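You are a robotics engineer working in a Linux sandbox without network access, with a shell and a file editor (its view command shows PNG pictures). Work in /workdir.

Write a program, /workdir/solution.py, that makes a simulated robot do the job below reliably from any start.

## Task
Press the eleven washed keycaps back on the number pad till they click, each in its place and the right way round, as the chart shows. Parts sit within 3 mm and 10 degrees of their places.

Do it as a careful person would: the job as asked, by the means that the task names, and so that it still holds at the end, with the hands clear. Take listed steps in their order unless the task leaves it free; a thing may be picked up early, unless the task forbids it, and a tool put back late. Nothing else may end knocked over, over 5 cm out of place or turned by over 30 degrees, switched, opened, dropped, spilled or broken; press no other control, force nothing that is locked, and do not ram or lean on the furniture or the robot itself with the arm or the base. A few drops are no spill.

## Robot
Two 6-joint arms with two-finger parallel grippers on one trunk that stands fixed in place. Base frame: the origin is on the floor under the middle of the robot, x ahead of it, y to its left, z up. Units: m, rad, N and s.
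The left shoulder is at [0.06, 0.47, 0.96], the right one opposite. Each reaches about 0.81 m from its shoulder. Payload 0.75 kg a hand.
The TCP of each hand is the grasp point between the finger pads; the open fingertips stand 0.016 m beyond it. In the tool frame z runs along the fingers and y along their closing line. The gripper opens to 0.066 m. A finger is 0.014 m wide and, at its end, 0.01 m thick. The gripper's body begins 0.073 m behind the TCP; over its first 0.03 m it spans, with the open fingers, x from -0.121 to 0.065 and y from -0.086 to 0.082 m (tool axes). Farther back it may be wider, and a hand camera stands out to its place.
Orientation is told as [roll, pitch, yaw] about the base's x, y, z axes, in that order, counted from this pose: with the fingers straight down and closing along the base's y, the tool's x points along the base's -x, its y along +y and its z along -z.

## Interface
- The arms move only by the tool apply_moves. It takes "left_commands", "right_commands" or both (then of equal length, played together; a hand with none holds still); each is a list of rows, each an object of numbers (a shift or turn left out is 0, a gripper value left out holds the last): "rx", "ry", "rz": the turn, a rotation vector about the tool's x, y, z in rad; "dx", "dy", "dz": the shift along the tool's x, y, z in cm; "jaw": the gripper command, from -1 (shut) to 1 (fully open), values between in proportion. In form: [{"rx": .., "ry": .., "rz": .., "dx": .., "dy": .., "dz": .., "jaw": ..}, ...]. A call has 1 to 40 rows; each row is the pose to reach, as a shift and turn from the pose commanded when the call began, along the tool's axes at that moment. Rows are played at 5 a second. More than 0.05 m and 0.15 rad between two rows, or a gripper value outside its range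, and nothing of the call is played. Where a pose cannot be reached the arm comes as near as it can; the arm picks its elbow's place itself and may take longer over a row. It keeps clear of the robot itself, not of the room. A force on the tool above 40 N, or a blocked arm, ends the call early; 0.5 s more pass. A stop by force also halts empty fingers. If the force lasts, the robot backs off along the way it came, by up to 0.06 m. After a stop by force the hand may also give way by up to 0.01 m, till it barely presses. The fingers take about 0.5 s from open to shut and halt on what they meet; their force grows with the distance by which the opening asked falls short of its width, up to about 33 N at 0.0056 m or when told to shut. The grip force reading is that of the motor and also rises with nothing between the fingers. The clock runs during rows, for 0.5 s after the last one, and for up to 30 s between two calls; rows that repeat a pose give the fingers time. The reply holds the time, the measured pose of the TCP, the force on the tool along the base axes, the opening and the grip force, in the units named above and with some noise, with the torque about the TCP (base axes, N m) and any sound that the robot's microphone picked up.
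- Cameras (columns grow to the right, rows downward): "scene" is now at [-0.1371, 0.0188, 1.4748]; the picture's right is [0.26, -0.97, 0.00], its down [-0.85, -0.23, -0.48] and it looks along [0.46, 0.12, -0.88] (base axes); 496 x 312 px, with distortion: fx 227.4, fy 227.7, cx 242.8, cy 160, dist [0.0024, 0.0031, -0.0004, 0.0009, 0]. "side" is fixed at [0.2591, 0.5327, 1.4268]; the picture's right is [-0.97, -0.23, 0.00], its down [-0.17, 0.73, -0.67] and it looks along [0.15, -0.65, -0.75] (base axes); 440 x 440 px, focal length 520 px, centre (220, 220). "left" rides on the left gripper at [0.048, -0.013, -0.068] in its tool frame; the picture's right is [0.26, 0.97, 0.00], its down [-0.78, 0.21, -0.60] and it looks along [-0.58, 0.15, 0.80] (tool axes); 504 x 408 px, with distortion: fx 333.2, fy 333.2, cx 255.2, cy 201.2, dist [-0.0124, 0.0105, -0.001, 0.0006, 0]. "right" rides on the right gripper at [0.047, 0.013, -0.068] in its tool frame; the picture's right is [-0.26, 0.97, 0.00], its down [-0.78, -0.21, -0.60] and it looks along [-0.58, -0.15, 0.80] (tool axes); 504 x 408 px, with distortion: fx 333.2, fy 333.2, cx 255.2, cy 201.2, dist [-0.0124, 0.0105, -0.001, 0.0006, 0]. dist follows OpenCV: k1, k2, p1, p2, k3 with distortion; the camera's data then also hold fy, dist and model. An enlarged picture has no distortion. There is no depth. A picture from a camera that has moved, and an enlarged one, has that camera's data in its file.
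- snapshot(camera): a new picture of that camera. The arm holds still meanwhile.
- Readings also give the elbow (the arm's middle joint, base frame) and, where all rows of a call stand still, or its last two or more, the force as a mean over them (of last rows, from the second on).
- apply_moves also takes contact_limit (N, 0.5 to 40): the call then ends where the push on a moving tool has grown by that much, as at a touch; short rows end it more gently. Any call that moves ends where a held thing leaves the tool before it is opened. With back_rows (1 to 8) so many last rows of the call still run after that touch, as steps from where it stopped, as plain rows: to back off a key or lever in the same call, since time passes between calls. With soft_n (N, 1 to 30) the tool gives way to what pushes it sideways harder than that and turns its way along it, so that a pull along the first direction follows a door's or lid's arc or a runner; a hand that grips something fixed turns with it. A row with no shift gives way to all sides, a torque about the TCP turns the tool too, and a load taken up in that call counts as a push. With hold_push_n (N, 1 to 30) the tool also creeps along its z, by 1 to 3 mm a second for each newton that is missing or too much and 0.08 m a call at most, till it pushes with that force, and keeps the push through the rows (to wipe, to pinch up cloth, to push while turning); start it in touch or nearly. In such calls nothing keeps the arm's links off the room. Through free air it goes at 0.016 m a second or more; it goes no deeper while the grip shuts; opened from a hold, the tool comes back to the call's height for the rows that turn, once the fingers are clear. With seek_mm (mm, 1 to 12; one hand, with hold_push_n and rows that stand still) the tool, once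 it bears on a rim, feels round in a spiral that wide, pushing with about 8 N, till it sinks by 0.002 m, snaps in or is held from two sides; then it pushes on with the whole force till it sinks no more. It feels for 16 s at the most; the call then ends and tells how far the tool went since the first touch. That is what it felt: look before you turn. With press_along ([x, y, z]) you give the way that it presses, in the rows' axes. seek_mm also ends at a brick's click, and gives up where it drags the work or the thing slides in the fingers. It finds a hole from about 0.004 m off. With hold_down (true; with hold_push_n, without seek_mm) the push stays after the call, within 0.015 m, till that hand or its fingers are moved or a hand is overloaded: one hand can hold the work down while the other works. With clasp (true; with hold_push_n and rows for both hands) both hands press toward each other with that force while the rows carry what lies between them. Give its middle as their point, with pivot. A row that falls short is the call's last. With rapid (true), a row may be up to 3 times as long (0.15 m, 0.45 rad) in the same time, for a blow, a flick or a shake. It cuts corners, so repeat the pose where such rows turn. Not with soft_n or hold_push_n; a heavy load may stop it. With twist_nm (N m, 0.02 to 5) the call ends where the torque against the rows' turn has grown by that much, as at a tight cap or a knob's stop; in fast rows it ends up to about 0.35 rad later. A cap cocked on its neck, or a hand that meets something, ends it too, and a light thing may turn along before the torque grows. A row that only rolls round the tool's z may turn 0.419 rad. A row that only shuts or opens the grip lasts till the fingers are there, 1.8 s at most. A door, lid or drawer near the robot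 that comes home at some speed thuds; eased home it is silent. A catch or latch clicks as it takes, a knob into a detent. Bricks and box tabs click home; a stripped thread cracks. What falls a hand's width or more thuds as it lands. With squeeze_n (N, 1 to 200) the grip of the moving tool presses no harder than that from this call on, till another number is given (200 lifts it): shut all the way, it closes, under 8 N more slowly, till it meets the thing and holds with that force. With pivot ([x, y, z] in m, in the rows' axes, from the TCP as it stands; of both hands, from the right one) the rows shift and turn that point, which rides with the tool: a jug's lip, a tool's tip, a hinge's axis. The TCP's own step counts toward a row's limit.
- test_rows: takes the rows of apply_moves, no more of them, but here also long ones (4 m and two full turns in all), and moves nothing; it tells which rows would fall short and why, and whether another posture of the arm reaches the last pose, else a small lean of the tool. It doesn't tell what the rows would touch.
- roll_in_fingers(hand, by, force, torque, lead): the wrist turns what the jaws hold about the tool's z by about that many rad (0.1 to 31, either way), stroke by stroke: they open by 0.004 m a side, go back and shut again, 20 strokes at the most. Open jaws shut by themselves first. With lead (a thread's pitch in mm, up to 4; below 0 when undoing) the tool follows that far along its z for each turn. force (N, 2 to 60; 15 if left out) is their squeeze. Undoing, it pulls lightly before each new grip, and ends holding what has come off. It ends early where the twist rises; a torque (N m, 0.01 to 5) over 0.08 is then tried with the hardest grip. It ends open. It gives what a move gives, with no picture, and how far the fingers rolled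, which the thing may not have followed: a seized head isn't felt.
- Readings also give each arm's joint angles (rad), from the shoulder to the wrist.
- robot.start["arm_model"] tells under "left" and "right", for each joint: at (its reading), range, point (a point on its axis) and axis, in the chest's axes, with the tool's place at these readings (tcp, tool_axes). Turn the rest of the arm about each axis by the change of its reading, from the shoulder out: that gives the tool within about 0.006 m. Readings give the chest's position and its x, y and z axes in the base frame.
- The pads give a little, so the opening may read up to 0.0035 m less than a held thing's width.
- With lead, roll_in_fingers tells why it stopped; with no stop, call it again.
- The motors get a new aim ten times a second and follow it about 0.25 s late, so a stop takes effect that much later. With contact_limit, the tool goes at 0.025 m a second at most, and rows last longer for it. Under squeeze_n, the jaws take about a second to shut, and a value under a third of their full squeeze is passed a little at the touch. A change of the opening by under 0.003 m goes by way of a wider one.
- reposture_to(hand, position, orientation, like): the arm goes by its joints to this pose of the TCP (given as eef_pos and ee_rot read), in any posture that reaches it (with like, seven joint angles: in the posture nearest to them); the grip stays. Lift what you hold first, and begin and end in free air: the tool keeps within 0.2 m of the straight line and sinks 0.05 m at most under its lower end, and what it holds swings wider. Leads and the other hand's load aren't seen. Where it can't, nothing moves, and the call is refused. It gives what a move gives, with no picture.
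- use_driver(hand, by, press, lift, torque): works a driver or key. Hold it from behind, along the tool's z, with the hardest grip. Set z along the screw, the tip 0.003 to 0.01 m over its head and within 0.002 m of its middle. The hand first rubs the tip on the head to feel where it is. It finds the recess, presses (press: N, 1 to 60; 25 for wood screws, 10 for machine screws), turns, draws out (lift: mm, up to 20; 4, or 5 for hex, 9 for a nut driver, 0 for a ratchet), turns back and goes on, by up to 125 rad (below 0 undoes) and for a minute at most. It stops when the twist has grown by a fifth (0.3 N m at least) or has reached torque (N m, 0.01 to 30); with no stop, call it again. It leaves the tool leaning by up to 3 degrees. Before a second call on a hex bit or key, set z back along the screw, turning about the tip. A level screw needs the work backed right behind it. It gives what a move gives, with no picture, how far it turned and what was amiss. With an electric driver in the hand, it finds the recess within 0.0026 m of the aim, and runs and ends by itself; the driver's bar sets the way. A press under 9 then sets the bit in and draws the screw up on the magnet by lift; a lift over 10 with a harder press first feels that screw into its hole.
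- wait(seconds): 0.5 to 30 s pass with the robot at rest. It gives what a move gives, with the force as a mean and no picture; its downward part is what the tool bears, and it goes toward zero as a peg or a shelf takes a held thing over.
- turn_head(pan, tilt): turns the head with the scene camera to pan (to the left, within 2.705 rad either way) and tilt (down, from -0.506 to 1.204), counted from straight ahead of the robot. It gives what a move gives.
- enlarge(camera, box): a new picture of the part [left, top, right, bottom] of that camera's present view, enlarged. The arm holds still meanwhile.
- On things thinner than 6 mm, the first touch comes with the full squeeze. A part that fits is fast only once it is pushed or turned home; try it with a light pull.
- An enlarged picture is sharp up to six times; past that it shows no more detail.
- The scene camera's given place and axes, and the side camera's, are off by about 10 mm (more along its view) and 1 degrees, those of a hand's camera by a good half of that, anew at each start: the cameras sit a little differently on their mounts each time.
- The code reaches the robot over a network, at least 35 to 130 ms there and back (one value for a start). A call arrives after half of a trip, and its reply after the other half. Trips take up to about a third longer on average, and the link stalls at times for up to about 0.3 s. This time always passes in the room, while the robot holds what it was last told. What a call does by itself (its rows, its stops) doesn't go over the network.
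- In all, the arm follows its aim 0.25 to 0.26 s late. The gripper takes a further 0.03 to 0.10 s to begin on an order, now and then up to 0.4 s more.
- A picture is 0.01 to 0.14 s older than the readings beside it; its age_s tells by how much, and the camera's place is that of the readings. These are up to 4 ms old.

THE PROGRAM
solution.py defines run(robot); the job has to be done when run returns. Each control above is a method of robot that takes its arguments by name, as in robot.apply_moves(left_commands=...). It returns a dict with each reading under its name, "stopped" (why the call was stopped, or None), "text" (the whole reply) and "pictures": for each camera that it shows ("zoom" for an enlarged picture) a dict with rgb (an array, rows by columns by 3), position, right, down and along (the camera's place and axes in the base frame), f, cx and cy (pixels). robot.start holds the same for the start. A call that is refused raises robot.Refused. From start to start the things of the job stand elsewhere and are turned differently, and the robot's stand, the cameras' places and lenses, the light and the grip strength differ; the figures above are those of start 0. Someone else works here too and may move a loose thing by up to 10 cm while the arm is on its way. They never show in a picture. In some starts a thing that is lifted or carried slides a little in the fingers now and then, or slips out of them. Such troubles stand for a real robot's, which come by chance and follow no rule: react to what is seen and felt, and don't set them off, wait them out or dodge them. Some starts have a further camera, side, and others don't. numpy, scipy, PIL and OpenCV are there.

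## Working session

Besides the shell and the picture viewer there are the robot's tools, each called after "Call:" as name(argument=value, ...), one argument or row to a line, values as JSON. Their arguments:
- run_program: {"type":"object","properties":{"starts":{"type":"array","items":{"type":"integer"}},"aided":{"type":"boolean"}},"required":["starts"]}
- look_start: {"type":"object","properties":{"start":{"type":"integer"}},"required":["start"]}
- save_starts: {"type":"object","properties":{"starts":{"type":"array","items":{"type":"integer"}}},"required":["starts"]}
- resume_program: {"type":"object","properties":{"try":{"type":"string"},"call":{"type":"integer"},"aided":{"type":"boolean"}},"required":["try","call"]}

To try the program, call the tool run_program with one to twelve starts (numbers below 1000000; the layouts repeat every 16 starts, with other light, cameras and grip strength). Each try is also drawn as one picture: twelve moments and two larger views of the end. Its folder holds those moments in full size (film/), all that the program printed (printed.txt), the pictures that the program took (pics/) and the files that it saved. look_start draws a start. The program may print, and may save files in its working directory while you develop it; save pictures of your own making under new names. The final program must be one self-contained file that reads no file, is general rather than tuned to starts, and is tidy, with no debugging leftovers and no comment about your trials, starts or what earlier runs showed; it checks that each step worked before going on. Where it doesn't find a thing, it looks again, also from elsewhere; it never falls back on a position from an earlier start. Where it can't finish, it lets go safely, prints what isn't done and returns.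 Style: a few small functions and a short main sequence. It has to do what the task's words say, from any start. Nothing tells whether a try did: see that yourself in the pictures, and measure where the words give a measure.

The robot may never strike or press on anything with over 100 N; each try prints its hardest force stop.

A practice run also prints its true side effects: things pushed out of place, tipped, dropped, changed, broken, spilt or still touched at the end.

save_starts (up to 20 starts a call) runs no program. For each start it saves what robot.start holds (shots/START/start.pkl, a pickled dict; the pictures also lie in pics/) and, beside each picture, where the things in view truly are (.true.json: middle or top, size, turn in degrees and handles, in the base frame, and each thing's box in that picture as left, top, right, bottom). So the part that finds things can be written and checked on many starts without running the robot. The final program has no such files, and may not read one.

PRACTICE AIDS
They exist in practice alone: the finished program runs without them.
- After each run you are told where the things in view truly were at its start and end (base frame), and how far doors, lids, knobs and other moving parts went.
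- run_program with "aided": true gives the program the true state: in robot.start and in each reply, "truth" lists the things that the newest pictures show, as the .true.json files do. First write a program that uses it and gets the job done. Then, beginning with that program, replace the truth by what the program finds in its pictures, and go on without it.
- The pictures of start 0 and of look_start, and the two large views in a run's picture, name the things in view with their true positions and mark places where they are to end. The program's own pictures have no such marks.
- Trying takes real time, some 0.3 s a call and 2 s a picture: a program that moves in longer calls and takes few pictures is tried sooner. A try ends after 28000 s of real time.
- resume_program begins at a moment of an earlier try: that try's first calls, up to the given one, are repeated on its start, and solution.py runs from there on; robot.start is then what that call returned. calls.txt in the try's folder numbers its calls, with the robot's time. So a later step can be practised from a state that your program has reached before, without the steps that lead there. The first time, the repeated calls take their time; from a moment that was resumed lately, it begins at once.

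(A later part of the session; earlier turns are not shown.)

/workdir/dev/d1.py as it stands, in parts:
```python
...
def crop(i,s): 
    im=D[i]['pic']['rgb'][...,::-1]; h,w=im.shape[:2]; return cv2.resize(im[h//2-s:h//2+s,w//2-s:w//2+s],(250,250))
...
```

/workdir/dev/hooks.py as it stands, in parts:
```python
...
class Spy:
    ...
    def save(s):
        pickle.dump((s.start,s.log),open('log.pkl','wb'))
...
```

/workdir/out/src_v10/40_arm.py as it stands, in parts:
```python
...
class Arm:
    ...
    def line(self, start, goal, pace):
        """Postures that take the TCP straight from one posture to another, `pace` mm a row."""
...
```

Call:
run_program(
  starts=[248,249,250,251,252,253,254,255,256,257,258,259],
)

```text
start 248: the program ran to its end; ended at 959 s after 597 calls; force stops 0; side effects: none; picture: runs/038_start248/film.png
truly, at the start (base frame, m): number pad middle [0.348, -0.07, 0.754], turned -94.0 degrees; nine keycap middle [0.494, -0.005, 0.746], turned 107.0 degrees; eight keycap middle [0.371, 0.203, 0.746], turned 24.0 degrees; seven keycap middle [0.37, -0.169, 0.746], turned -100.0 degrees; six keycap middle [0.275, -0.195, 0.746], turned -54.0 degrees; five keycap middle [0.452, -0.005, 0.746], turned 82.0 degrees; four keycap middle [0.323, -0.177, 0.746], turned -55.0 degrees; three keycap middle [0.294, 0.157, 0.746], turned 131.0 degrees; two keycap middle [0.283, -0.256, 0.746], turned -14.0 degrees; one keycap middle [0.383, 0.065, 0.746], turned 147.0 degrees; point keycap middle [0.426, 0.114, 0.746], turned -109.0 degrees; zero keycap middle [0.496, -0.113, 0.746], turned 124.0 degrees; small gold heatsink middle [0.418, 0.19, 0.747], turned -82.0 degrees; new clock cell middle [0.383, 0.264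, 0.758], turned -90.0 degrees; new memory stick middle [0.32, 0.28, 0.763], turned -90.0 degrees; blue network card middle [0.472, 0.256, 0.786], turned -90.0 degrees
truly, at the end (base frame, m): number pad middle [0.344, -0.07, 0.754], turned -94.0 degrees; nine keycap middle [0.358, -0.081, 0.763], turned -89.0 degrees; eight keycap middle [0.359, -0.062, 0.763], turned -94.0 degrees; seven keycap middle [0.361, -0.043, 0.763], turned -94.0 degrees; six keycap middle [0.339, -0.079, 0.763], turned -95.0 degrees; five keycap middle [0.34, -0.06, 0.763], turned -95.0 degrees; four keycap middle [0.342, -0.041, 0.763], turned -95.0 degrees; three keycap middle [0.32, -0.078, 0.763], turned -93.0 degrees; two keycap middle [0.321, -0.059, 0.763], turned -94.0 degrees; one keycap middle [0.323, -0.04, 0.763], turned -94.0 degrees; point keycap middle [0.301, -0.077, 0.763], turned -94.0 degrees; zero keycap middle [0.303, -0.048, 0.763], turned -94.0 degrees; new memory stick middle [0.28, 0.28, 0.763], turned -90.0 degrees; new memory stick middle [0.32, 0.28, 0.763], turned -90.0 degrees; red graphics card middle [0.44, 0.323, 0.786], turned -90.0 degrees; new clock cell middle [0.383, 0.264, 0.758], turned -90.0 degrees
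advance('2',): stopped in row 17 (right hand): the held thing left the tool; the commanded pose is now the measured one
advance('2',): stopped in row 12 (right hand): the held thing left the tool; the commanded pose is now the measured one
advance('3',): the cap does not click
Not pressed on: none

start 249: the program ran to its end; ended at 764 s after 500 calls; force stops 0; side effects: none; picture: runs/038_start249/film.png
truly, at the start (base frame, m): number pad middle [0.368, 0.03, 0.754], turned -90.0 degrees; nine keycap middle [0.306, 0.118, 0.746], turned -149.0 degrees; eight keycap middle [0.49, 0.197, 0.746], turned -55.0 degrees; seven keycap middle [0.264, 0.011, 0.746], turned 56.0 degrees; six keycap middle [0.319, -0.103, 0.746], turned -154.0 degrees; five keycap middle [0.248, 0.079, 0.746], turned 17.0 degrees; four keycap middle [0.321, -0.062, 0.746], turned -103.0 degrees; three keycap middle [0.363, 0.175, 0.746], turned 174.0 degrees; two keycap middle [0.266, -0.055, 0.746], turned 112.0 degrees; one keycap middle [0.464, 0.02, 0.746], turned -24.0 degrees; point keycap middle [0.502, 0.145, 0.746], turned -73.0 degrees; zero keycap middle [0.524, -0.103, 0.746], turned -149.0 degrees; small gold heatsink middle [0.418, 0.29, 0.747], turned -82.0 degrees; blue network card middle [0.471, 0.356, 0.786], turned -90.0 degrees; new clock cell middle [0.383, 0.364, 0.758], turned -90.0 degrees; new memory stick middle [0.32, 0.38, 0.763], turned -90.0 degrees
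truly, at the end (base frame, m): number pad middle [0.367, 0.03, 0.754], turned -90.0 degrees; nine keycap middle [0.382, 0.021, 0.763], turned -93.0 degrees; eight keycap middle [0.382, 0.04, 0.763], turned -86.0 degrees; seven keycap middle [0.382, 0.059, 0.763], turned -90.0 degrees; six keycap middle [0.363, 0.021, 0.763], turned -90.0 degrees; five keycap middle [0.363, 0.04, 0.763], turned -90.0 degrees; four keycap middle [0.363, 0.059, 0.763], turned -87.0 degrees; three keycap middle [0.344, 0.021, 0.763], turned -90.0 degrees; two keycap middle [0.344, 0.04, 0.763], turned -90.0 degrees; one keycap middle [0.344, 0.059, 0.763], turned -90.0 degrees; point keycap middle [0.325, 0.021, 0.763], turned -89.0 degrees; zero keycap middle [0.325, 0.049, 0.763], turned -90.0 degrees; new memory stick middle [0.28, 0.38, 0.763], turned -90.0 degrees; new memory stick middle [0.32, 0.38, 0.763], turned -90.0 degrees; red graphics card middle [0.44, 0.423, 0.786], turned -90.0 degrees; new clock cell middle [0.383, 0.364, 0.758], turned -90.0 degrees
advance('0',): it is not where it was
advance('6',): the cap does not click
Not pressed on: none

start 250: the program ran to its end; ended at 879 s after 573 calls; force stops 0; side effects: none; picture: runs/038_start250/film.png
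truly, at the start (base frame, m): number pad middle [0.537, -0.025, 0.754], turned -74.0 degrees; nine keycap middle [0.644, 0.074, 0.746], turned 94.0 degrees; eight keycap middle [0.421, 0.043, 0.746], turned -79.0 degrees; seven keycap middle [0.511, -0.15, 0.746], turned 153.0 degrees; six keycap middle [0.5, -0.197, 0.746], turned -57.0 degrees; five keycap middle [0.441, -0.045, 0.746], turned -177.0 degrees; four keycap middle [0.427, -0.096, 0.746], turned 17.0 degrees; three keycap middle [0.534, 0.174, 0.746], turned -80.0 degrees; two keycap middle [0.422, -0.162, 0.746], turned -44.0 degrees; one keycap middle [0.518, 0.101, 0.746], turned -131.0 degrees; point keycap middle [0.486, 0.162, 0.746], turned 138.0 degrees; zero keycap middle [0.622, -0.135, 0.746], turned 150.0 degrees; new memory stick middle [0.43, 0.33, 0.763], turned -90.0 degrees; new memory stick middle [0.47, 0.33, 0.763], turned -90.0 degrees; small gold heatsink middle [0.568, 0.24, 0.747], turned -82.0 degrees; new clock cell middle [0.533, 0.315, 0.758], turned -90.0 degrees
truly, at the end (base frame, m): number pad middle [0.536, -0.025, 0.754], turned -74.0 degrees; nine keycap middle [0.553, -0.03, 0.763], turned -78.0 degrees; eight keycap middle [0.548, -0.012, 0.763], turned -77.0 degrees; seven keycap middle [0.542, 0.007, 0.763], turned -73.0 degrees; six keycap middle [0.535, -0.035, 0.763], turned -74.0 degrees; five keycap middle [0.529, -0.017, 0.763], turned -75.0 degrees; four keycap middle [0.524, 0.001, 0.763], turned -74.0 degrees; three keycap middle [0.516, -0.041, 0.763], turned -75.0 degrees; two keycap middle [0.511, -0.022, 0.763], turned -73.0 degrees; one keycap middle [0.506, -0.004, 0.763], turned -74.0 degrees; point keycap middle [0.498, -0.046, 0.763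], turned -74.0 degrees; zero keycap middle [0.49, -0.019, 0.763], turned -73.0 degrees; new memory stick middle [0.43, 0.33, 0.763], turned -90.0 degrees; new memory stick middle [0.47, 0.33, 0.763], turned -90.0 degrees; new clock cell middle [0.533, 0.315, 0.758], turned -90.0 degrees; red graphics card middle [0.59, 0.373, 0.786], turned -90.0 degrees
advance('5',): stopped in row 9 (right hand): the held thing left the tool; the commanded pose is now the measured one
advance('9',): stopped in row 8 (left hand): the held thing left the tool; the commanded pose is now the measured one
Not pressed on: none

start 251: the program ran to its end; ended at 957 s after 595 calls; force stops 0; side effects: none; picture: runs/038_start251/film.png
truly, at the start (base frame, m): number pad middle [0.5, -0.156, 0.754], turned -2.0 degrees; nine keycap middle [0.499, -0.036, 0.746], turned -124.0 degrees; eight keycap middle [0.514, 0.049, 0.746], turned -136.0 degrees; seven keycap middle [0.37, -0.225, 0.746], turned -46.0 degrees; six keycap middle [0.476, -0.301, 0.746], turned 20.0 degrees; five keycap middle [0.313, -0.014, 0.746], turned 158.0 degrees; four keycap middle [0.421, -0.161, 0.746], turned 78.0 degrees; three keycap middle [0.367, 0.105, 0.746], turned 71.0 degrees; two keycap middle [0.327, -0.161, 0.746], turned -97.0 degrees; one keycap middle [0.379, -0.094, 0.746], turned -56.0 degrees; point keycap middle [0.558, 0.085, 0.746], turned -62.0 degrees; zero keycap middle [0.551, -0.273, 0.746], turned -169.0 degrees; small gold heatsink middle [0.468, 0.14, 0.747], turned -82.0 degrees; new memory stick middle [0.37, 0.23, 0.763], turned -90.0 degrees; new memory stick middle [0.33, 0.23, 0.763], turned -90.0 degrees; new clock cell middle [0.433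, 0.214, 0.758], turned -90.0 degrees
truly, at the end (base frame, m): number pad middle [0.499, -0.156, 0.754], turned -2.0 degrees; nine keycap middle [0.509, -0.141, 0.763], turned -2.0 degrees; eight keycap middle [0.49, -0.14, 0.763], turned -2.0 degrees; seven keycap middle [0.471, -0.14, 0.763], turned -4.0 degrees; six keycap middle [0.509, -0.16, 0.763], turned -2.0 degrees; five keycap middle [0.49, -0.16, 0.763], turned -2.0 degrees; four keycap middle [0.471, -0.159, 0.763], turned -3.0 degrees; three keycap middle [0.508, -0.179, 0.763], turned -3.0 degrees; two keycap middle [0.489, -0.179, 0.763], turned -2.0 degrees; one keycap middle [0.47, -0.178, 0.763], turned -1.0 degrees; point keycap middle [0.507, -0.198, 0.763], turned -3.0 degrees; zero keycap middle [0.479, -0.197, 0.763], turned -3.0 degrees; new memory stick middle [0.33, 0.23, 0.763], turned -90.0 degrees; new memory stick middle [0.37, 0.23, 0.763], turned -90.0 degrees; red graphics card middle [0.49, 0.273, 0.786], turned -90.0 degrees; new clock cell middle [0.433, 0.214, 0.758], turned -90.0 degrees
advance('2',): the cap is not seen to sit between the fingers
advance('2',): stopped in row 4 (right hand): the held thing left the tool; the commanded pose is now the measured one
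advance('7',): the cap sits too deep between the fingers
Not pressed on: none

start 252: the program ran to its end; ended at 769 s after 481 calls; force stops 0; side effects: none; picture: runs/038_start252/film.png
truly, at the start (base frame, m): number pad middle [0.499, -0.011, 0.754], turned -100.0 degrees; nine keycap middle [0.596, 0.126, 0.746], turned -4.0 degrees; eight keycap middle [0.514, 0.148, 0.746], turned 63.0 degrees; seven keycap middle [0.405, -0.076, 0.746], turned 101.0 degrees; six keycap middle [0.454, -0.189, 0.746], turned -60.0 degrees; five keycap middle [0.402, -0.021, 0.746], turned 29.0 degrees; four keycap middle [0.373, -0.124, 0.746], turned -27.0 degrees; three keycap middle [0.426, 0.208, 0.746], turned -78.0 degrees; two keycap middle [0.505, -0.182, 0.746], turned 56.0 degrees; one keycap middle [0.483, 0.078, 0.746], turned -155.0 degrees; point keycap middle [0.473, 0.22, 0.746], turned 108.0 degrees; zero keycap middle [0.531, -0.126, 0.746], turned 164.0 degrees; new memory stick middle [0.38, 0.33, 0.763], turned -90.0 degrees; new memory stick middle [0.42, 0.33, 0.763], turned -90.0 degrees; small gold heatsink middle [0.518, 0.24, 0.747], turned -82.0 degrees; new clock cell middle [0.483, 0.314, 0.758], turned -90.0 degrees
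truly, at the end (base frame, m): number pad middle [0.496, -0.011, 0.754], turned -100.0 degrees; nine keycap middle [0.509, -0.023, 0.763], turned -100.0 degrees; eight keycap middle [0.513, -0.005, 0.763], turned -100.0 degrees; seven keycap middle [0.516, 0.014, 0.763], turned -100.0 degrees; six keycap middle [0.491, -0.02, 0.763], turned -101.0 degrees; five keycap middle [0.494, -0.001, 0.763], turned -101.0 degrees; four keycap middle [0.497, 0.017, 0.763], turned -100.0 degrees; three keycap middle [0.472, -0.017, 0.763], turned -107.0 degrees; two keycap middle [0.475, 0.002, 0.763], turned -100.0 degrees; one keycap middle [0.479, 0.021, 0.763], turned -100.0 degrees; point keycap middle [0.453, -0.013, 0.763], turned -101.0 degrees; zero keycap middle [0.458, 0.015, 0.763], turned -99.0 degrees; new memory stick middle [0.38, 0.33, 0.763], turned -90.0 degrees; new memory stick middle [0.42, 0.33, 0.763], turned -90.0 degrees; red graphics card middle [0.54, 0.373, 0.786], turned -90.0 degrees; new clock cell middle [0.483, 0.314, 0.758], turned -90.0 degrees
Not pressed on: none

start 253: the program ran to its end; ended at 779 s after 509 calls; force stops 0; side effects: none; picture: runs/038_start253/film.png
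truly, at the start (base frame, m): number pad middle [0.418, 0.08, 0.754], turned -90.0 degrees; nine keycap middle [0.484, 0.241, 0.746], turned -112.0 degrees; eight keycap middle [0.315, 0.281, 0.746], turned 17.0 degrees; seven keycap middle [0.379, -0.064, 0.746], turned -169.0 degrees; six keycap middle [0.417, -0.119, 0.746], turned 148.0 degrees; five keycap middle [0.414, 0.256, 0.746], turned 25.0 degrees; four keycap middle [0.305, 0.096, 0.746], turned -164.0 degrees; three keycap middle [0.456, 0.186, 0.746], turned 1.0 degrees; two keycap middle [0.336, -0.054, 0.746], turned 104.0 degrees; one keycap middle [0.318, 0.022, 0.746], turned 51.0 degrees; point keycap middle [0.555, 0.267, 0.746], turned 26.0 degrees; zero keycap middle [0.539, 0.107, 0.746], turned 55.0 degrees; small gold heatsink middle [0.468, 0.34, 0.747], turned -82.0 degrees; new memory stick middle [0.33, 0.43, 0.763], turned -90.0 degrees; new memory stick middle [0.37, 0.43, 0.763], turned -90.0 degrees; new clock cell middle [0.433, 0.414, 0.758], turned -90.0 degrees
truly, at the end (base frame, m): number pad middle [0.417, 0.08, 0.754], turned -90.0 degrees; nine keycap middle [0.432, 0.071, 0.763], turned -90.0 degrees; eight keycap middle [0.432, 0.09, 0.763], turned -90.0 degrees; seven keycap middle [0.432, 0.109, 0.763], turned -90.0 degrees; six keycap middle [0.413, 0.071, 0.763], turned -92.0 degrees; five keycap middle [0.413, 0.09, 0.763], turned -88.0 degrees; four keycap middle [0.413, 0.109, 0.763], turned -91.0 degrees; three keycap middle [0.394, 0.071, 0.763], turned -93.0 degrees; two keycap middle [0.394, 0.09, 0.763], turned -90.0 degrees; one keycap middle [0.394, 0.109, 0.763], turned -90.0 degrees; point keycap middle [0.375, 0.071, 0.763], turned -97.0 degrees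; zero keycap middle [0.375, 0.099, 0.763], turned -93.0 degrees; new memory stick middle [0.33, 0.43, 0.763], turned -90.0 degrees; new memory stick middle [0.37, 0.43, 0.763], turned -90.0 degrees; new clock cell middle [0.433, 0.414, 0.758], turned -90.0 degrees; red graphics card middle [0.49, 0.473, 0.786], turned -90.0 degrees
advance('0',): it is not where it was
advance('3',): it is not where it was
Not pressed on: none

start 254: the program ran to its end; ended at 640 s after 440 calls; force stops 0; side effects: none; picture: runs/038_start254/film.png
truly, at the start (base frame, m): number pad middle [0.42, 0.104, 0.754], turned -87.0 degrees; nine keycap middle [0.528, 0.227, 0.746], turned -129.0 degrees; eight keycap middle [0.487, 0.185, 0.746], turned -119.0 degrees; seven keycap middle [0.471, 0.022, 0.746], turned -74.0 degrees; six keycap middle [0.302, 0.026, 0.746], turned -145.0 degrees; five keycap middle [0.372, 0.215, 0.746], turned -134.0 degrees; four keycap middle [0.379, -0.028, 0.746], turned -134.0 degrees; three keycap middle [0.409, 0.308, 0.746], turned -79.0 degrees; two keycap middle [0.475, -0.023, 0.746], turned 115.0 degrees; one keycap middle [0.319, 0.139, 0.746], turned -87.0 degrees; point keycap middle [0.475, 0.257, 0.746], turned -81.0 degrees; zero keycap middle [0.522, -0.02, 0.746], turned -65.0 degrees; small gold heatsink middle [0.468, 0.34, 0.747], turned -82.0 degrees; new memory stick middle [0.33, 0.43, 0.763], turned -90.0 degrees; new memory stick middle [0.37, 0.43, 0.763], turned -90.0 degrees; new clock cell middle [0.433, 0.414, 0.758], turned -90.0 degrees
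truly, at the end (base frame, m): number pad middle [0.42, 0.102, 0.754], turned -87.0 degrees; nine keycap middle [0.436, 0.093, 0.763], turned -92.0 degrees; eight keycap middle [0.435, 0.112, 0.763], turned -87.0 degrees; seven keycap middle [0.433, 0.131, 0.763], turned -87.0 degrees; six keycap middle [0.417, 0.092, 0.763], turned -87.0 degrees; five keycap middle [0.415, 0.111, 0.763], turned -87.0 degrees; four keycap middle [0.414, 0.13, 0.763], turned -87.0 degrees; three keycap middle [0.398, 0.091, 0.763], turned -89.0 degrees; two keycap middle [0.396, 0.11, 0.763], turned -87.0 degrees; one keycap middle [0.395, 0.129, 0.763], turned -87.0 degrees; point keycap middle [0.378, 0.09, 0.763], turned -90.0 degrees; zero keycap middle [0.377, 0.119, 0.763], turned -87.0 degrees; new memory stick middle [0.33, 0.43, 0.763], turned -90.0 degrees; new memory stick middle [0.37, 0.43, 0.763], turned -90.0 degrees; new clock cell middle [0.433, 0.414, 0.758], turned -90.0 degrees; red graphics card middle [0.49, 0.473, 0.786], turned -90.0 degrees
Not pressed on: none

start 255: the program ran to its end; ended at 764 s after 479 calls; force stops 0; side effects: none; picture: runs/038_start255/film.png
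truly, at the start (base frame, m): number pad middle [0.366, 0.076, 0.754], turned -91.0 degrees; nine keycap middle [0.392, 0.156, 0.746], turned -51.0 degrees; eight keycap middle [0.457, 0.167, 0.746], turned -166.0 degrees; seven keycap middle [0.504, 0.021, 0.746], turned 111.0 degrees; six keycap middle [0.406, -0.099, 0.746], turned 10.0 degrees; five keycap middle [0.277, 0.101, 0.746], turned 16.0 degrees; four keycap middle [0.364, -0.067, 0.746], turned 148.0 degrees; three keycap middle [0.251, 0.198, 0.746], turned 76.0 degrees; two keycap middle [0.291, -0.008, 0.746], turned -81.0 degrees; one keycap middle [0.333, 0.185, 0.746], turned 104.0 degrees; point keycap middle [0.319, 0.235, 0.746], turned -162.0 degrees; zero keycap middle [0.364, -0.017, 0.746], turned -172.0 degrees; small gold heatsink middle [0.418, 0.34, 0.747], turned -82.0 degrees; blue network card middle [0.472, 0.406, 0.786], turned -90.0 degrees; new clock cell middle [0.383, 0.414, 0.758], turned -90.0 degrees; new memory stick middle [0.32, 0.43, 0.763], turned -90.0 degrees
truly, at the end (base frame, m): number pad middle [0.366, 0.073, 0.754], turned -91.0 degrees; nine keycap middle [0.38, 0.063, 0.763], turned -96.0 degrees; eight keycap middle [0.381, 0.082, 0.763], turned -91.0 degrees; seven keycap middle [0.381, 0.101, 0.763], turned -91.0 degrees; six keycap middle [0.361, 0.063, 0.763], turned -91.0 degrees; five keycap middle [0.362, 0.083, 0.763], turned -91.0 degrees; four keycap middle [0.362, 0.102, 0.763], turned -87.0 degrees; three keycap middle [0.342, 0.064, 0.763], turned -91.0 degrees; two keycap middle [0.343, 0.083, 0.763], turned -91.0 degrees; one keycap middle [0.343, 0.102, 0.763], turned -91.0 degrees; point keycap middle [0.323, 0.064, 0.763], turned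 -91.0 degrees; zero keycap middle [0.324, 0.093, 0.763], turned -91.0 degrees; new memory stick middle [0.28, 0.43, 0.763], turned -90.0 degrees; new memory stick middle [0.32, 0.43, 0.763], turned -90.0 degrees; new clock cell middle [0.383, 0.414, 0.758], turned -90.0 degrees; red graphics card middle [0.44, 0.473, 0.786], turned -90.0 degrees
advance('0',): the cap does not lie on its stem
advance('5',): stopped in row 7 (left hand): the held thing left the tool; the commanded pose is now the measured one
advance('8',): stopped in row 20 (left hand): the held thing left the tool; the commanded pose is now the measured one
Not pressed on: none

start 256: the program ran to its end; ended at 1082 s after 666 calls; force stops 0; side effects: none; picture: runs/038_start256/film.png
truly, at the start (base frame, m): number pad middle [0.416, -0.018, 0.754], turned -87.0 degrees; nine keycap middle [0.398, 0.062, 0.746], turned -115.0 degrees; eight keycap middle [0.35, 0.112, 0.746], turned 112.0 degrees; seven keycap middle [0.414, -0.121, 0.746], turned -104.0 degrees; six keycap middle [0.415, -0.185, 0.746], turned 147.0 degrees; five keycap middle [0.307, -0.015, 0.746], turned -46.0 degrees; four keycap middle [0.343, -0.127, 0.746], turned -34.0 degrees; three keycap middle [0.301, 0.198, 0.746], turned 132.0 degrees; two keycap middle [0.487, -0.146, 0.746], turned -79.0 degrees; one keycap middle [0.435, 0.106, 0.746], turned -97.0 degrees; point keycap middle [0.483, 0.122, 0.746], turned 156.0 degrees; zero keycap middle [0.521, -0.032, 0.746], turned -176.0 degrees; small gold heatsink middle [0.468, 0.24, 0.747], turned -82.0 degrees; new memory stick middle [0.33, 0.33, 0.763], turned -90.0 degrees; new memory stick middle [0.37, 0.33, 0.763], turned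 -90.0 degrees; new clock cell middle [0.433, 0.314, 0.758], turned -90.0 degrees
truly, at the end (base frame, m): number pad middle [0.388, -0.006, 0.754], turned -87.0 degrees; nine keycap middle [0.403, -0.014, 0.763], turned -86.0 degrees; eight keycap middle [0.402, 0.005, 0.763], turned -87.0 degrees; seven keycap middle [0.401, 0.024, 0.763], turned -86.0 degrees; six keycap middle [0.384, -0.015, 0.763], turned -87.0 degrees; five keycap middle [0.383, 0.004, 0.763], turned -87.0 degrees; four keycap middle [0.382, 0.023, 0.763], turned -91.0 degrees; three keycap middle [0.365, -0.016, 0.763], turned -87.0 degrees; two keycap middle [0.364, 0.003, 0.763], turned -87.0 degrees; one keycap middle [0.363, 0.022, 0.763], turned -87.0 degrees; point keycap middle [0.346, -0.018, 0.763], turned -84.0 degrees; zero keycap middle [0.345, 0.011, 0.763], turned -87.0 degrees; new memory stick middle [0.33, 0.33, 0.763], turned -90.0 degrees; new memory stick middle [0.37, 0.33, 0.763], turned -90.0 degrees; red graphics card middle [0.49, 0.373, 0.786], turned -90.0 degrees; new clock cell middle [0.433, 0.314, 0.758], turned -90.0 degrees
advance('4',): stopped in row 16 (right hand): the held thing left the tool; the commanded pose is now the measured one
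advance('6',): stopped in row 15 (right hand): the held thing left the tool; the commanded pose is now the measured one
Not pressed on: none

start 257: the program ran to its end; ended at 803 s after 511 calls; force stops 0; side effects: none; picture: runs/038_start257/film.png
truly, at the start (base frame, m): number pad middle [0.511, -0.091, 0.754], turned -100.0 degrees; nine keycap middle [0.474, -0.008, 0.746], turned -157.0 degrees; eight keycap middle [0.597, 0.037, 0.746], turned -78.0 degrees; seven keycap middle [0.522, -0.19, 0.746], turned -113.0 degrees; six keycap middle [0.562, -0.315, 0.746], turned 10.0 degrees; five keycap middle [0.458, -0.188, 0.746], turned 43.0 degrees; four keycap middle [0.425, -0.254, 0.746], turned -57.0 degrees; three keycap middle [0.504, 0.087, 0.746], turned -74.0 degrees; two keycap middle [0.476, -0.314, 0.746], turned -10.0 degrees; one keycap middle [0.486, 0.042, 0.746], turned 147.0 degrees; point keycap middle [0.543, 0.021, 0.746], turned -146.0 degrees; zero keycap middle [0.579, -0.199, 0.746], turned -123.0 degrees; new memory stick middle [0.43, 0.23, 0.763], turned -90.0 degrees; new memory stick middle [0.47, 0.23, 0.763], turned -90.0 degrees; new clock cell middle [0.533, 0.214, 0.758], turned -90.0 degrees; small gold heatsink middle [0.568, 0.14, 0.747], turned -82.0 degrees
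truly, at the end (base frame, m): number pad middle [0.51, -0.092, 0.754], turned -100.0 degrees; nine keycap middle [0.523, -0.104, 0.763], turned -99.0 degrees; eight keycap middle [0.526, -0.085, 0.763], turned -103.0 degrees; seven keycap middle [0.53, -0.066, 0.763], turned -97.0 degrees; six keycap middle [0.505, -0.101, 0.763], turned -106.0 degrees; five keycap middle [0.508, -0.082, 0.763], turned -99.0 degrees; four keycap middle [0.511, -0.063, 0.763], turned -99.0 degrees; three keycap middle [0.486, -0.097, 0.763], turned -105.0 degrees; two keycap middle [0.489, -0.079, 0.763], turned -101.0 degrees; one keycap middle [0.492, -0.06, 0.763], turned -103.0 degrees; point keycap middle [0.467, -0.094, 0.763], turned -99.0 degrees; zero keycap middle [0.472, -0.066, 0.763], turned -100.0 degrees; new memory stick middle [0.43, 0.23, 0.763], turned -90.0 degrees; new memory stick middle [0.47, 0.23, 0.763], turned -90.0 degrees; red graphics card middle [0.59, 0.273, 0.786], turned -90.0 degrees; new clock cell middle [0.533, 0.214, 0.758], turned -90.0 degrees
advance('.',): it is not where it was
advance('5',): the cap does not click
Not pressed on: none

start 258: the program ran to its end; ended at 700 s after 447 calls; force stops 0; side effects: none; picture: runs/038_start258/film.png
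truly, at the start (base frame, m): number pad middle [0.381, -0.097, 0.754], turned -81.0 degrees; nine keycap middle [0.428, 0.03, 0.746], turned 64.0 degrees; eight keycap middle [0.306, 0.074, 0.746], turned -175.0 degrees; seven keycap middle [0.372, -0.202, 0.746], turned 171.0 degrees; six keycap middle [0.512, -0.286, 0.746], turned -160.0 degrees; five keycap middle [0.262, -0.054, 0.746], turned 64.0 degrees; four keycap middle [0.311, -0.249, 0.746], turned -166.0 degrees; three keycap middle [0.261, 0.059, 0.746], turned -129.0 degrees; two keycap middle [0.401, -0.284, 0.746], turned -83.0 degrees; one keycap middle [0.322, 0.013, 0.746], turned -134.0 degrees; point keycap middle [0.425, 0.088, 0.746], turned -27.0 degrees; zero keycap middle [0.464, -0.269, 0.746], turned -51.0 degrees; small gold heatsink middle [0.418, 0.14, 0.747], turned -82.0 degrees; new memory stick middle [0.28, 0.23, 0.763], turned -90.0 degrees; new memory stick middle [0.32, 0.23, 0.763], turned -90.0 degrees; new clock cell middle [0.383, 0.214, 0.758], turned -90.0 degrees
truly, at the end (base frame, m): number pad middle [0.381, -0.097, 0.754], turned -81.0 degrees; nine keycap middle [0.397, -0.104, 0.763], turned -81.0 degrees; eight keycap middle [0.394, -0.086, 0.763], turned -81.0 degrees; seven keycap middle [0.391, -0.067, 0.763], turned -81.0 degrees; six keycap middle [0.378, -0.107, 0.763], turned -81.0 degrees; five keycap middle [0.375, -0.088, 0.763], turned -81.0 degrees; four keycap middle [0.372, -0.07, 0.763], turned -77.0 degrees; three keycap middle [0.359, -0.11, 0.763], turned -82.0 degrees; two keycap middle [0.356, -0.091, 0.763], turned -81.0 degrees; one keycap middle [0.354, -0.072, 0.763], turned -74.0 degrees; point keycap middle [0.341, -0.113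, 0.763], turned -81.0 degrees; zero keycap middle [0.336, -0.085, 0.763], turned -81.0 degrees; new memory stick middle [0.28, 0.23, 0.763], turned -90.0 degrees; red graphics card middle [0.44, 0.273, 0.786], turned -90.0 degrees; new memory stick middle [0.32, 0.23, 0.763], turned -90.0 degrees; new clock cell middle [0.383, 0.214, 0.758], turned -90.0 degrees
advance('4',): the cap is not seen to sit between the fingers
Not pressed on: none

start 259: the program ran to its end; ended at 793 s after 506 calls; force stops 0; side effects: none; picture: runs/038_start259/film.png
truly, at the start (base frame, m): number pad middle [0.349, 0.018, 0.754], turned -100.0 degrees; nine keycap middle [0.465, 0.041, 0.746], turned -143.0 degrees; eight keycap middle [0.274, 0.189, 0.746], turned -155.0 degrees; seven keycap middle [0.352, -0.067, 0.746], turned -92.0 degrees; six keycap middle [0.445, -0.011, 0.746], turned 88.0 degrees; five keycap middle [0.293, 0.145, 0.746], turned 90.0 degrees; four keycap middle [0.281, -0.143, 0.746], turned 53.0 degrees; three keycap middle [0.364, 0.183, 0.746], turned 105.0 degrees; two keycap middle [0.246, -0.019, 0.746], turned 6.0 degrees; one keycap middle [0.351, 0.132, 0.746], turned 83.0 degrees; point keycap middle [0.441, 0.123, 0.746], turned -76.0 degrees; zero keycap middle [0.453, -0.118, 0.746], turned 175.0 degrees; key layout chart middle [0.619, 0.119, 0.873], turned -98.0 degrees; small gold heatsink middle [0.418, 0.29, 0.747], turned -82.0 degrees; blue network card middle [0.472, 0.356, 0.786], turned -90.0 degrees; new clock cell middle [0.383, 0.364, 0.758], turned -90.0 degrees
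truly, at the end (base frame, m): number pad middle [0.348, 0.019, 0.754], turned -100.0 degrees; nine keycap middle [0.361, 0.007, 0.763], turned -100.0 degrees; eight keycap middle [0.365, 0.026, 0.763], turned -101.0 degrees; seven keycap middle [0.368, 0.044, 0.763], turned -102.0 degrees; six keycap middle [0.343, 0.01, 0.763], turned -100.0 degrees; five keycap middle [0.346, 0.029, 0.763], turned -94.0 degrees; four keycap middle [0.349, 0.048, 0.763], turned -100.0 degrees; three keycap middle [0.324, 0.013, 0.763], turned -100.0 degrees; two keycap middle [0.327, 0.032, 0.763], turned -100.0 degrees; one keycap middle [0.33, 0.051, 0.763], turned -95.0 degrees; point keycap middle [0.305, 0.017, 0.763], turned -100.0 degrees; zero keycap middle [0.31, 0.045, 0.763], turned -96.0 degrees; new memory stick middle [0.28, 0.38, 0.763], turned -90.0 degrees; new memory stick middle [0.32, 0.38, 0.763], turned -90.0 degrees; red graphics card middle [0.44, 0.423, 0.786], turned -90.0 degrees; new clock cell middle [0.383, 0.364, 0.758], turned -90.0 degrees
advance('0',): it is not where it was
advance('4',): it is not where it was
advance('5',): the cap does not lie on its stem
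Not pressed on: none
```

```bash
cd /workdir; ls runs/038_start256 runs/038_start256/film; cat > out/end038.txt <<'EOF'
248 0.344 -0.07 -94 | 0.358 -0.081 -89 0.359 -0.062 -94 0.361 -0.043 -94 0.339 -0.079 -95 0.34 -0.06 -95 0.342 -0.041 -95 0.32 -0.078 -93 0.321 -0.059 -94 0.323 -0.04 -94 0.301 -0.077 -94 0.303 -0.048 -94
249 0.367 0.03 -90 | 0.382 0.021 -93 0.382 0.04 -86 0.382 0.059 -90 0.363 0.021 -90 0.363 0.04 -90 0.363 0.059 -87 0.344 0.021 -90 0.344 0.04 -90 0.344 0.059 -90 0.325 0.021 -89 0.325 0.049 -90
250 0.536 -0.025 -74 | 0.553 -0.03 -78 0.548 -0.012 -77 0.542 0.007 -73 0.535 -0.035 -74 0.529 -0.017 -75 0.524 0.001 -74 0.516 -0.041 -75 0.511 -0.022 -73 0.506 -0.004 -74 0.498 -0.046 -74 0.49 -0.019 -73
251 0.499 -0.156 -2 | 0.509 -0.141 -2 0.49 -0.14 -2 0.471 -0.14 -4 0.509 -0.16 -2 0.49 -0.16 -2 0.471 -0.159 -3 0.508 -0.179 -3 0.489 -0.179 -2 0.47 -0.178 -1 0.507 -0.198 -3 0.479 -0.197 -3
252 0.496 -0.011 -100 | 0.509 -0.023 -100 0.513 -0.005 -100 0.516 0.014 -100 0.491 -0.02 -101 0.494 -0.001 -101 0.497 0.017 -100 0.472 -0.017 -107 0.475 0.002 -100 0.479 0.021 -100 0.453 -0.013 -101 0.458 0.015 -99
253 0.417 0.08 -90 | 0.432 0.071 -90 0.432 0.09 -90 0.432 0.109 -90 0.413 0.071 -92 0.413 0.09 -88 0.413 0.109 -91 0.394 0.071 -93 0.394 0.09 -90 0.394 0.109 -90 0.375 0.071 -97 0.375 0.099 -93
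254 0.42 0.102 -87 | 0.436 0.093 -92 0.435 0.112 -87 0.433 0.131 -87 0.417 0.092 -87 0.415 0.111 -87 0.414 0.13 -87 0.398 0.091 -89 0.396 0.11 -87 0.395 0.129 -87 0.378 0.09 -90 0.377 0.119 -87
255 0.366 0.073 -91 | 0.38 0.063 -96 0.381 0.082 -91 0.381 0.101 -91 0.361 0.063 -91 0.362 0.083 -91 0.362 0.102 -87 0.342 0.064 -91 0.343 0.083 -91 0.343 0.102 -91 0.323 0.064 -91 0.324 0.093 -91
256 0.388 -0.006 -87 | 0.403 -0.014 -86 0.402 0.005 -87 0.401 0.024 -86 0.384 -0.015 -87 0.383 0.004 -87 0.382 0.023 -91 0.365 -0.016 -87 0.364 0.003 -87 0.363 0.022 -87 0.346 -0.018 -84 0.345 0.011 -87
257 0.51 -0.092 -100 | 0.523 -0.104 -99 0.526 -0.085 -103 0.53 -0.066 -97 0.505 -0.101 -106 0.508 -0.082 -99 0.511 -0.063 -99 0.486 -0.097 -105 0.489 -0.079 -101 0.492 -0.06 -103 0.467 -0.094 -99 0.472 -0.066 -100
258 0.381 -0.097 -81 | 0.397 -0.104 -81 0.394 -0.086 -81 0.391 -0.067 -81 0.378 -0.107 -81 0.375 -0.088 -81 0.372 -0.07 -77 0.359 -0.11 -82 0.356 -0.091 -81 0.354 -0.072 -74 0.341 -0.113 -81 0.336 -0.085 -81
259 0.348 0.019 -100 | 0.361 0.007 -100 0.365 0.026 -101 0.368 0.044 -102 0.343 0.01 -100 0.346 0.029 -94 0.349 0.048 -100 0.324 0.013 -100 0.327 0.032 -100 0.33 0.051 -95 0.305 0.017 -100 0.31 0.045 -96
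EOF
python3 - <<'EOF'
import numpy as np
S={'7':(-1,1),'8':(0,1),'9':(1,1),'4':(-1,0),'5':(0,0),'6':(1,0),'1':(-1,-1),'2':(0,-1),'3':(1,-1),'0':(-.5,-2),'.':(1,-2)}
for l in open('/workdir/out/end038.txt'):
    a,b=l.split('|'); n,x,y,t=map(float,a.split()); c=np.array(b.split(),float).reshape(11,3)
    R=np.array([[np.cos(np.radians(t)),-np.sin(np.radians(t))],[np.sin(np.radians(t)),np.cos(np.radians(t))]])
    d=[np.linalg.norm(1e3*(k[:2]-(x,y))-R@(np.array(S[m])*19.05-(9.5,4.3))) for m,k in zip('987654321.0',c)]
    print(int(n),'max offset %.1f mm'%max(d),'max twist %d'%np.abs(c[:,2]-t).max())
EOF
cmp solution.py out/final_v6.py && echo same
```

```text
runs/038_start256:
calls.txt
film
film.png
pics
printed.txt
solution.py

runs/038_start256/film:
00_0s.png
01_41s.png
02_77s.png
03_126s.png
04_178s.png
05_251s.png
06_353s.png
07_490s.png
08_677s.png
09_793s.png
10_930s.png
11_1082s.png
248 max offset 0.6 mm max twist 5
249 max offset 0.7 mm max twist 4
250 max offset 0.6 mm max twist 4
251 max offset 0.9 mm max twist 2
252 max offset 1.1 mm max twist 7
253 max offset 0.7 mm max twist 7
254 max offset 0.9 mm max twist 5
255 max offset 0.7 mm max twist 5
256 max offset 0.8 mm max twist 4
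257 max offset 1.0 mm max twist 6
258 max offset 0.7 mm max twist 7
259 max offset 1.0 mm max twist 6
same
```

View /workdir/runs/038_start256/film.png

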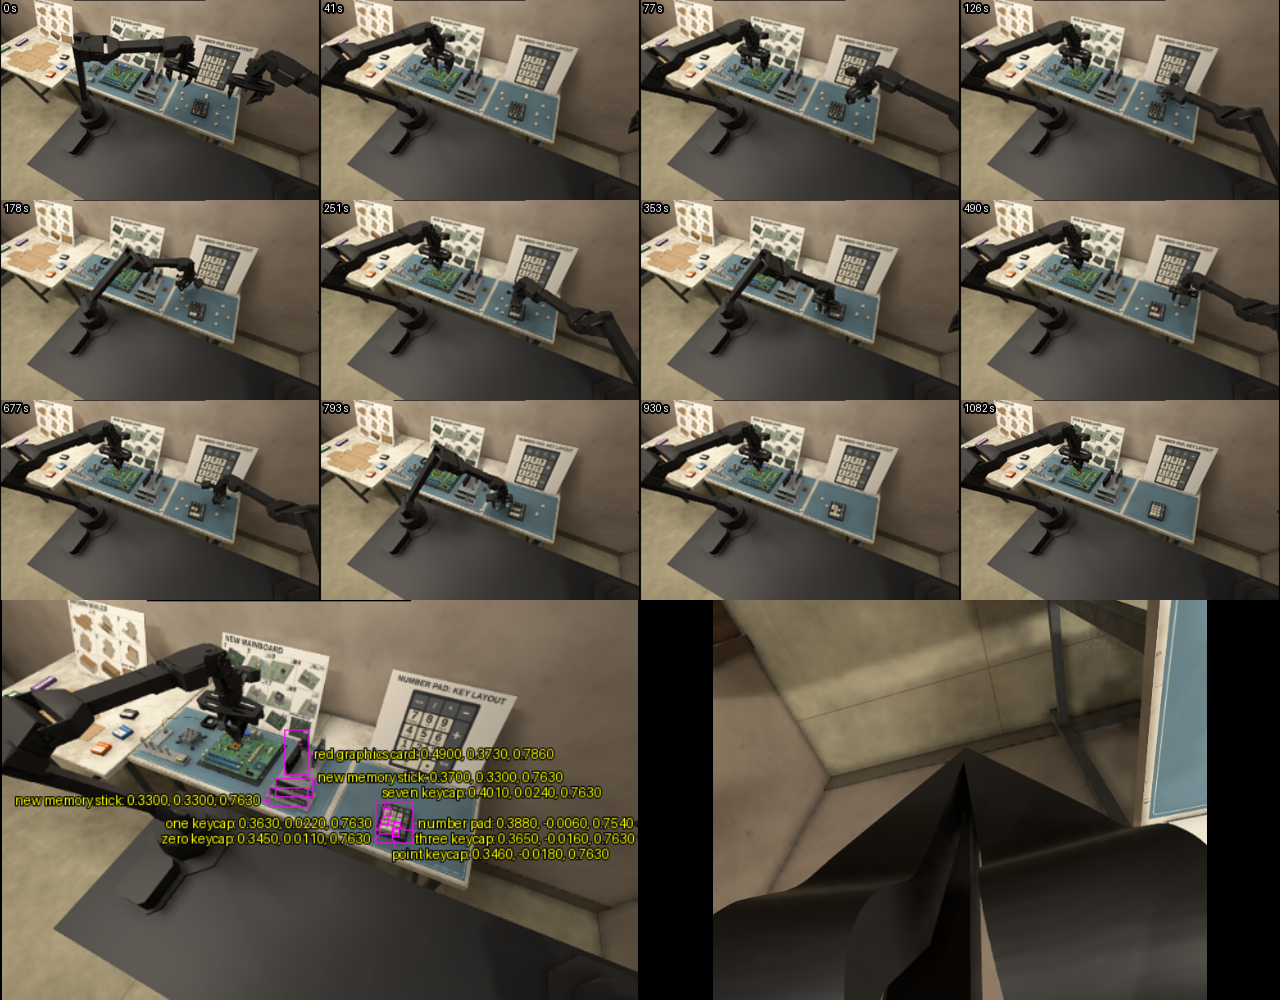

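```bash
cd /workdir; python3 - <<'EOF'
from PIL import Image, ImageDraw
import glob
fs=sorted(glob.glob('runs/038_start256/film/*.png'))
im=Image.open(fs[0]); W,H=im.size; print(W,H)
out=Image.new('RGB',(4*330,3*300))
for i,f in enumerate(fs):
    im=Image.open(f).convert('RGB'); cx,cy=W*198/320,H*108/200; r=W*30/320
    c=im.crop((int(cx-r*1.1),int(cy-r),int(cx+r*1.1),int(cy+r))).resize((330,300),Image.LANCZOS)
    d=ImageDraw.Draw(c); d.text((4,4),f.split('/')[-1],fill='yellow'); d.line((165,0,165,300),fill='red'); d.line((0,150,330,150),fill='red')
    out.paste(c,(i%4*330,i//4*300))
out.save('out/pad256.png')
EOF
```

```text
640 400
```

View /workdir/out/pad256.png

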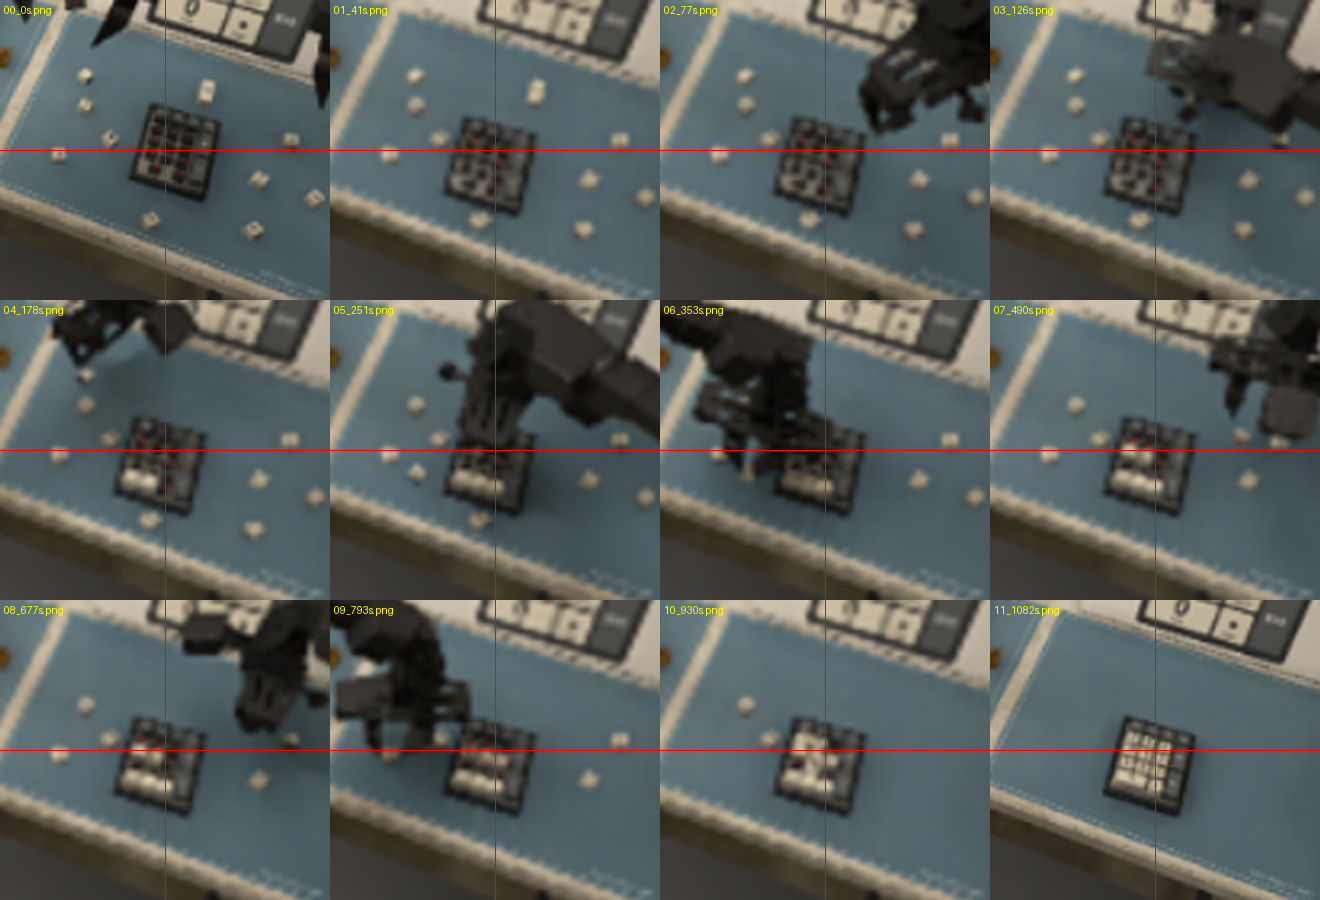

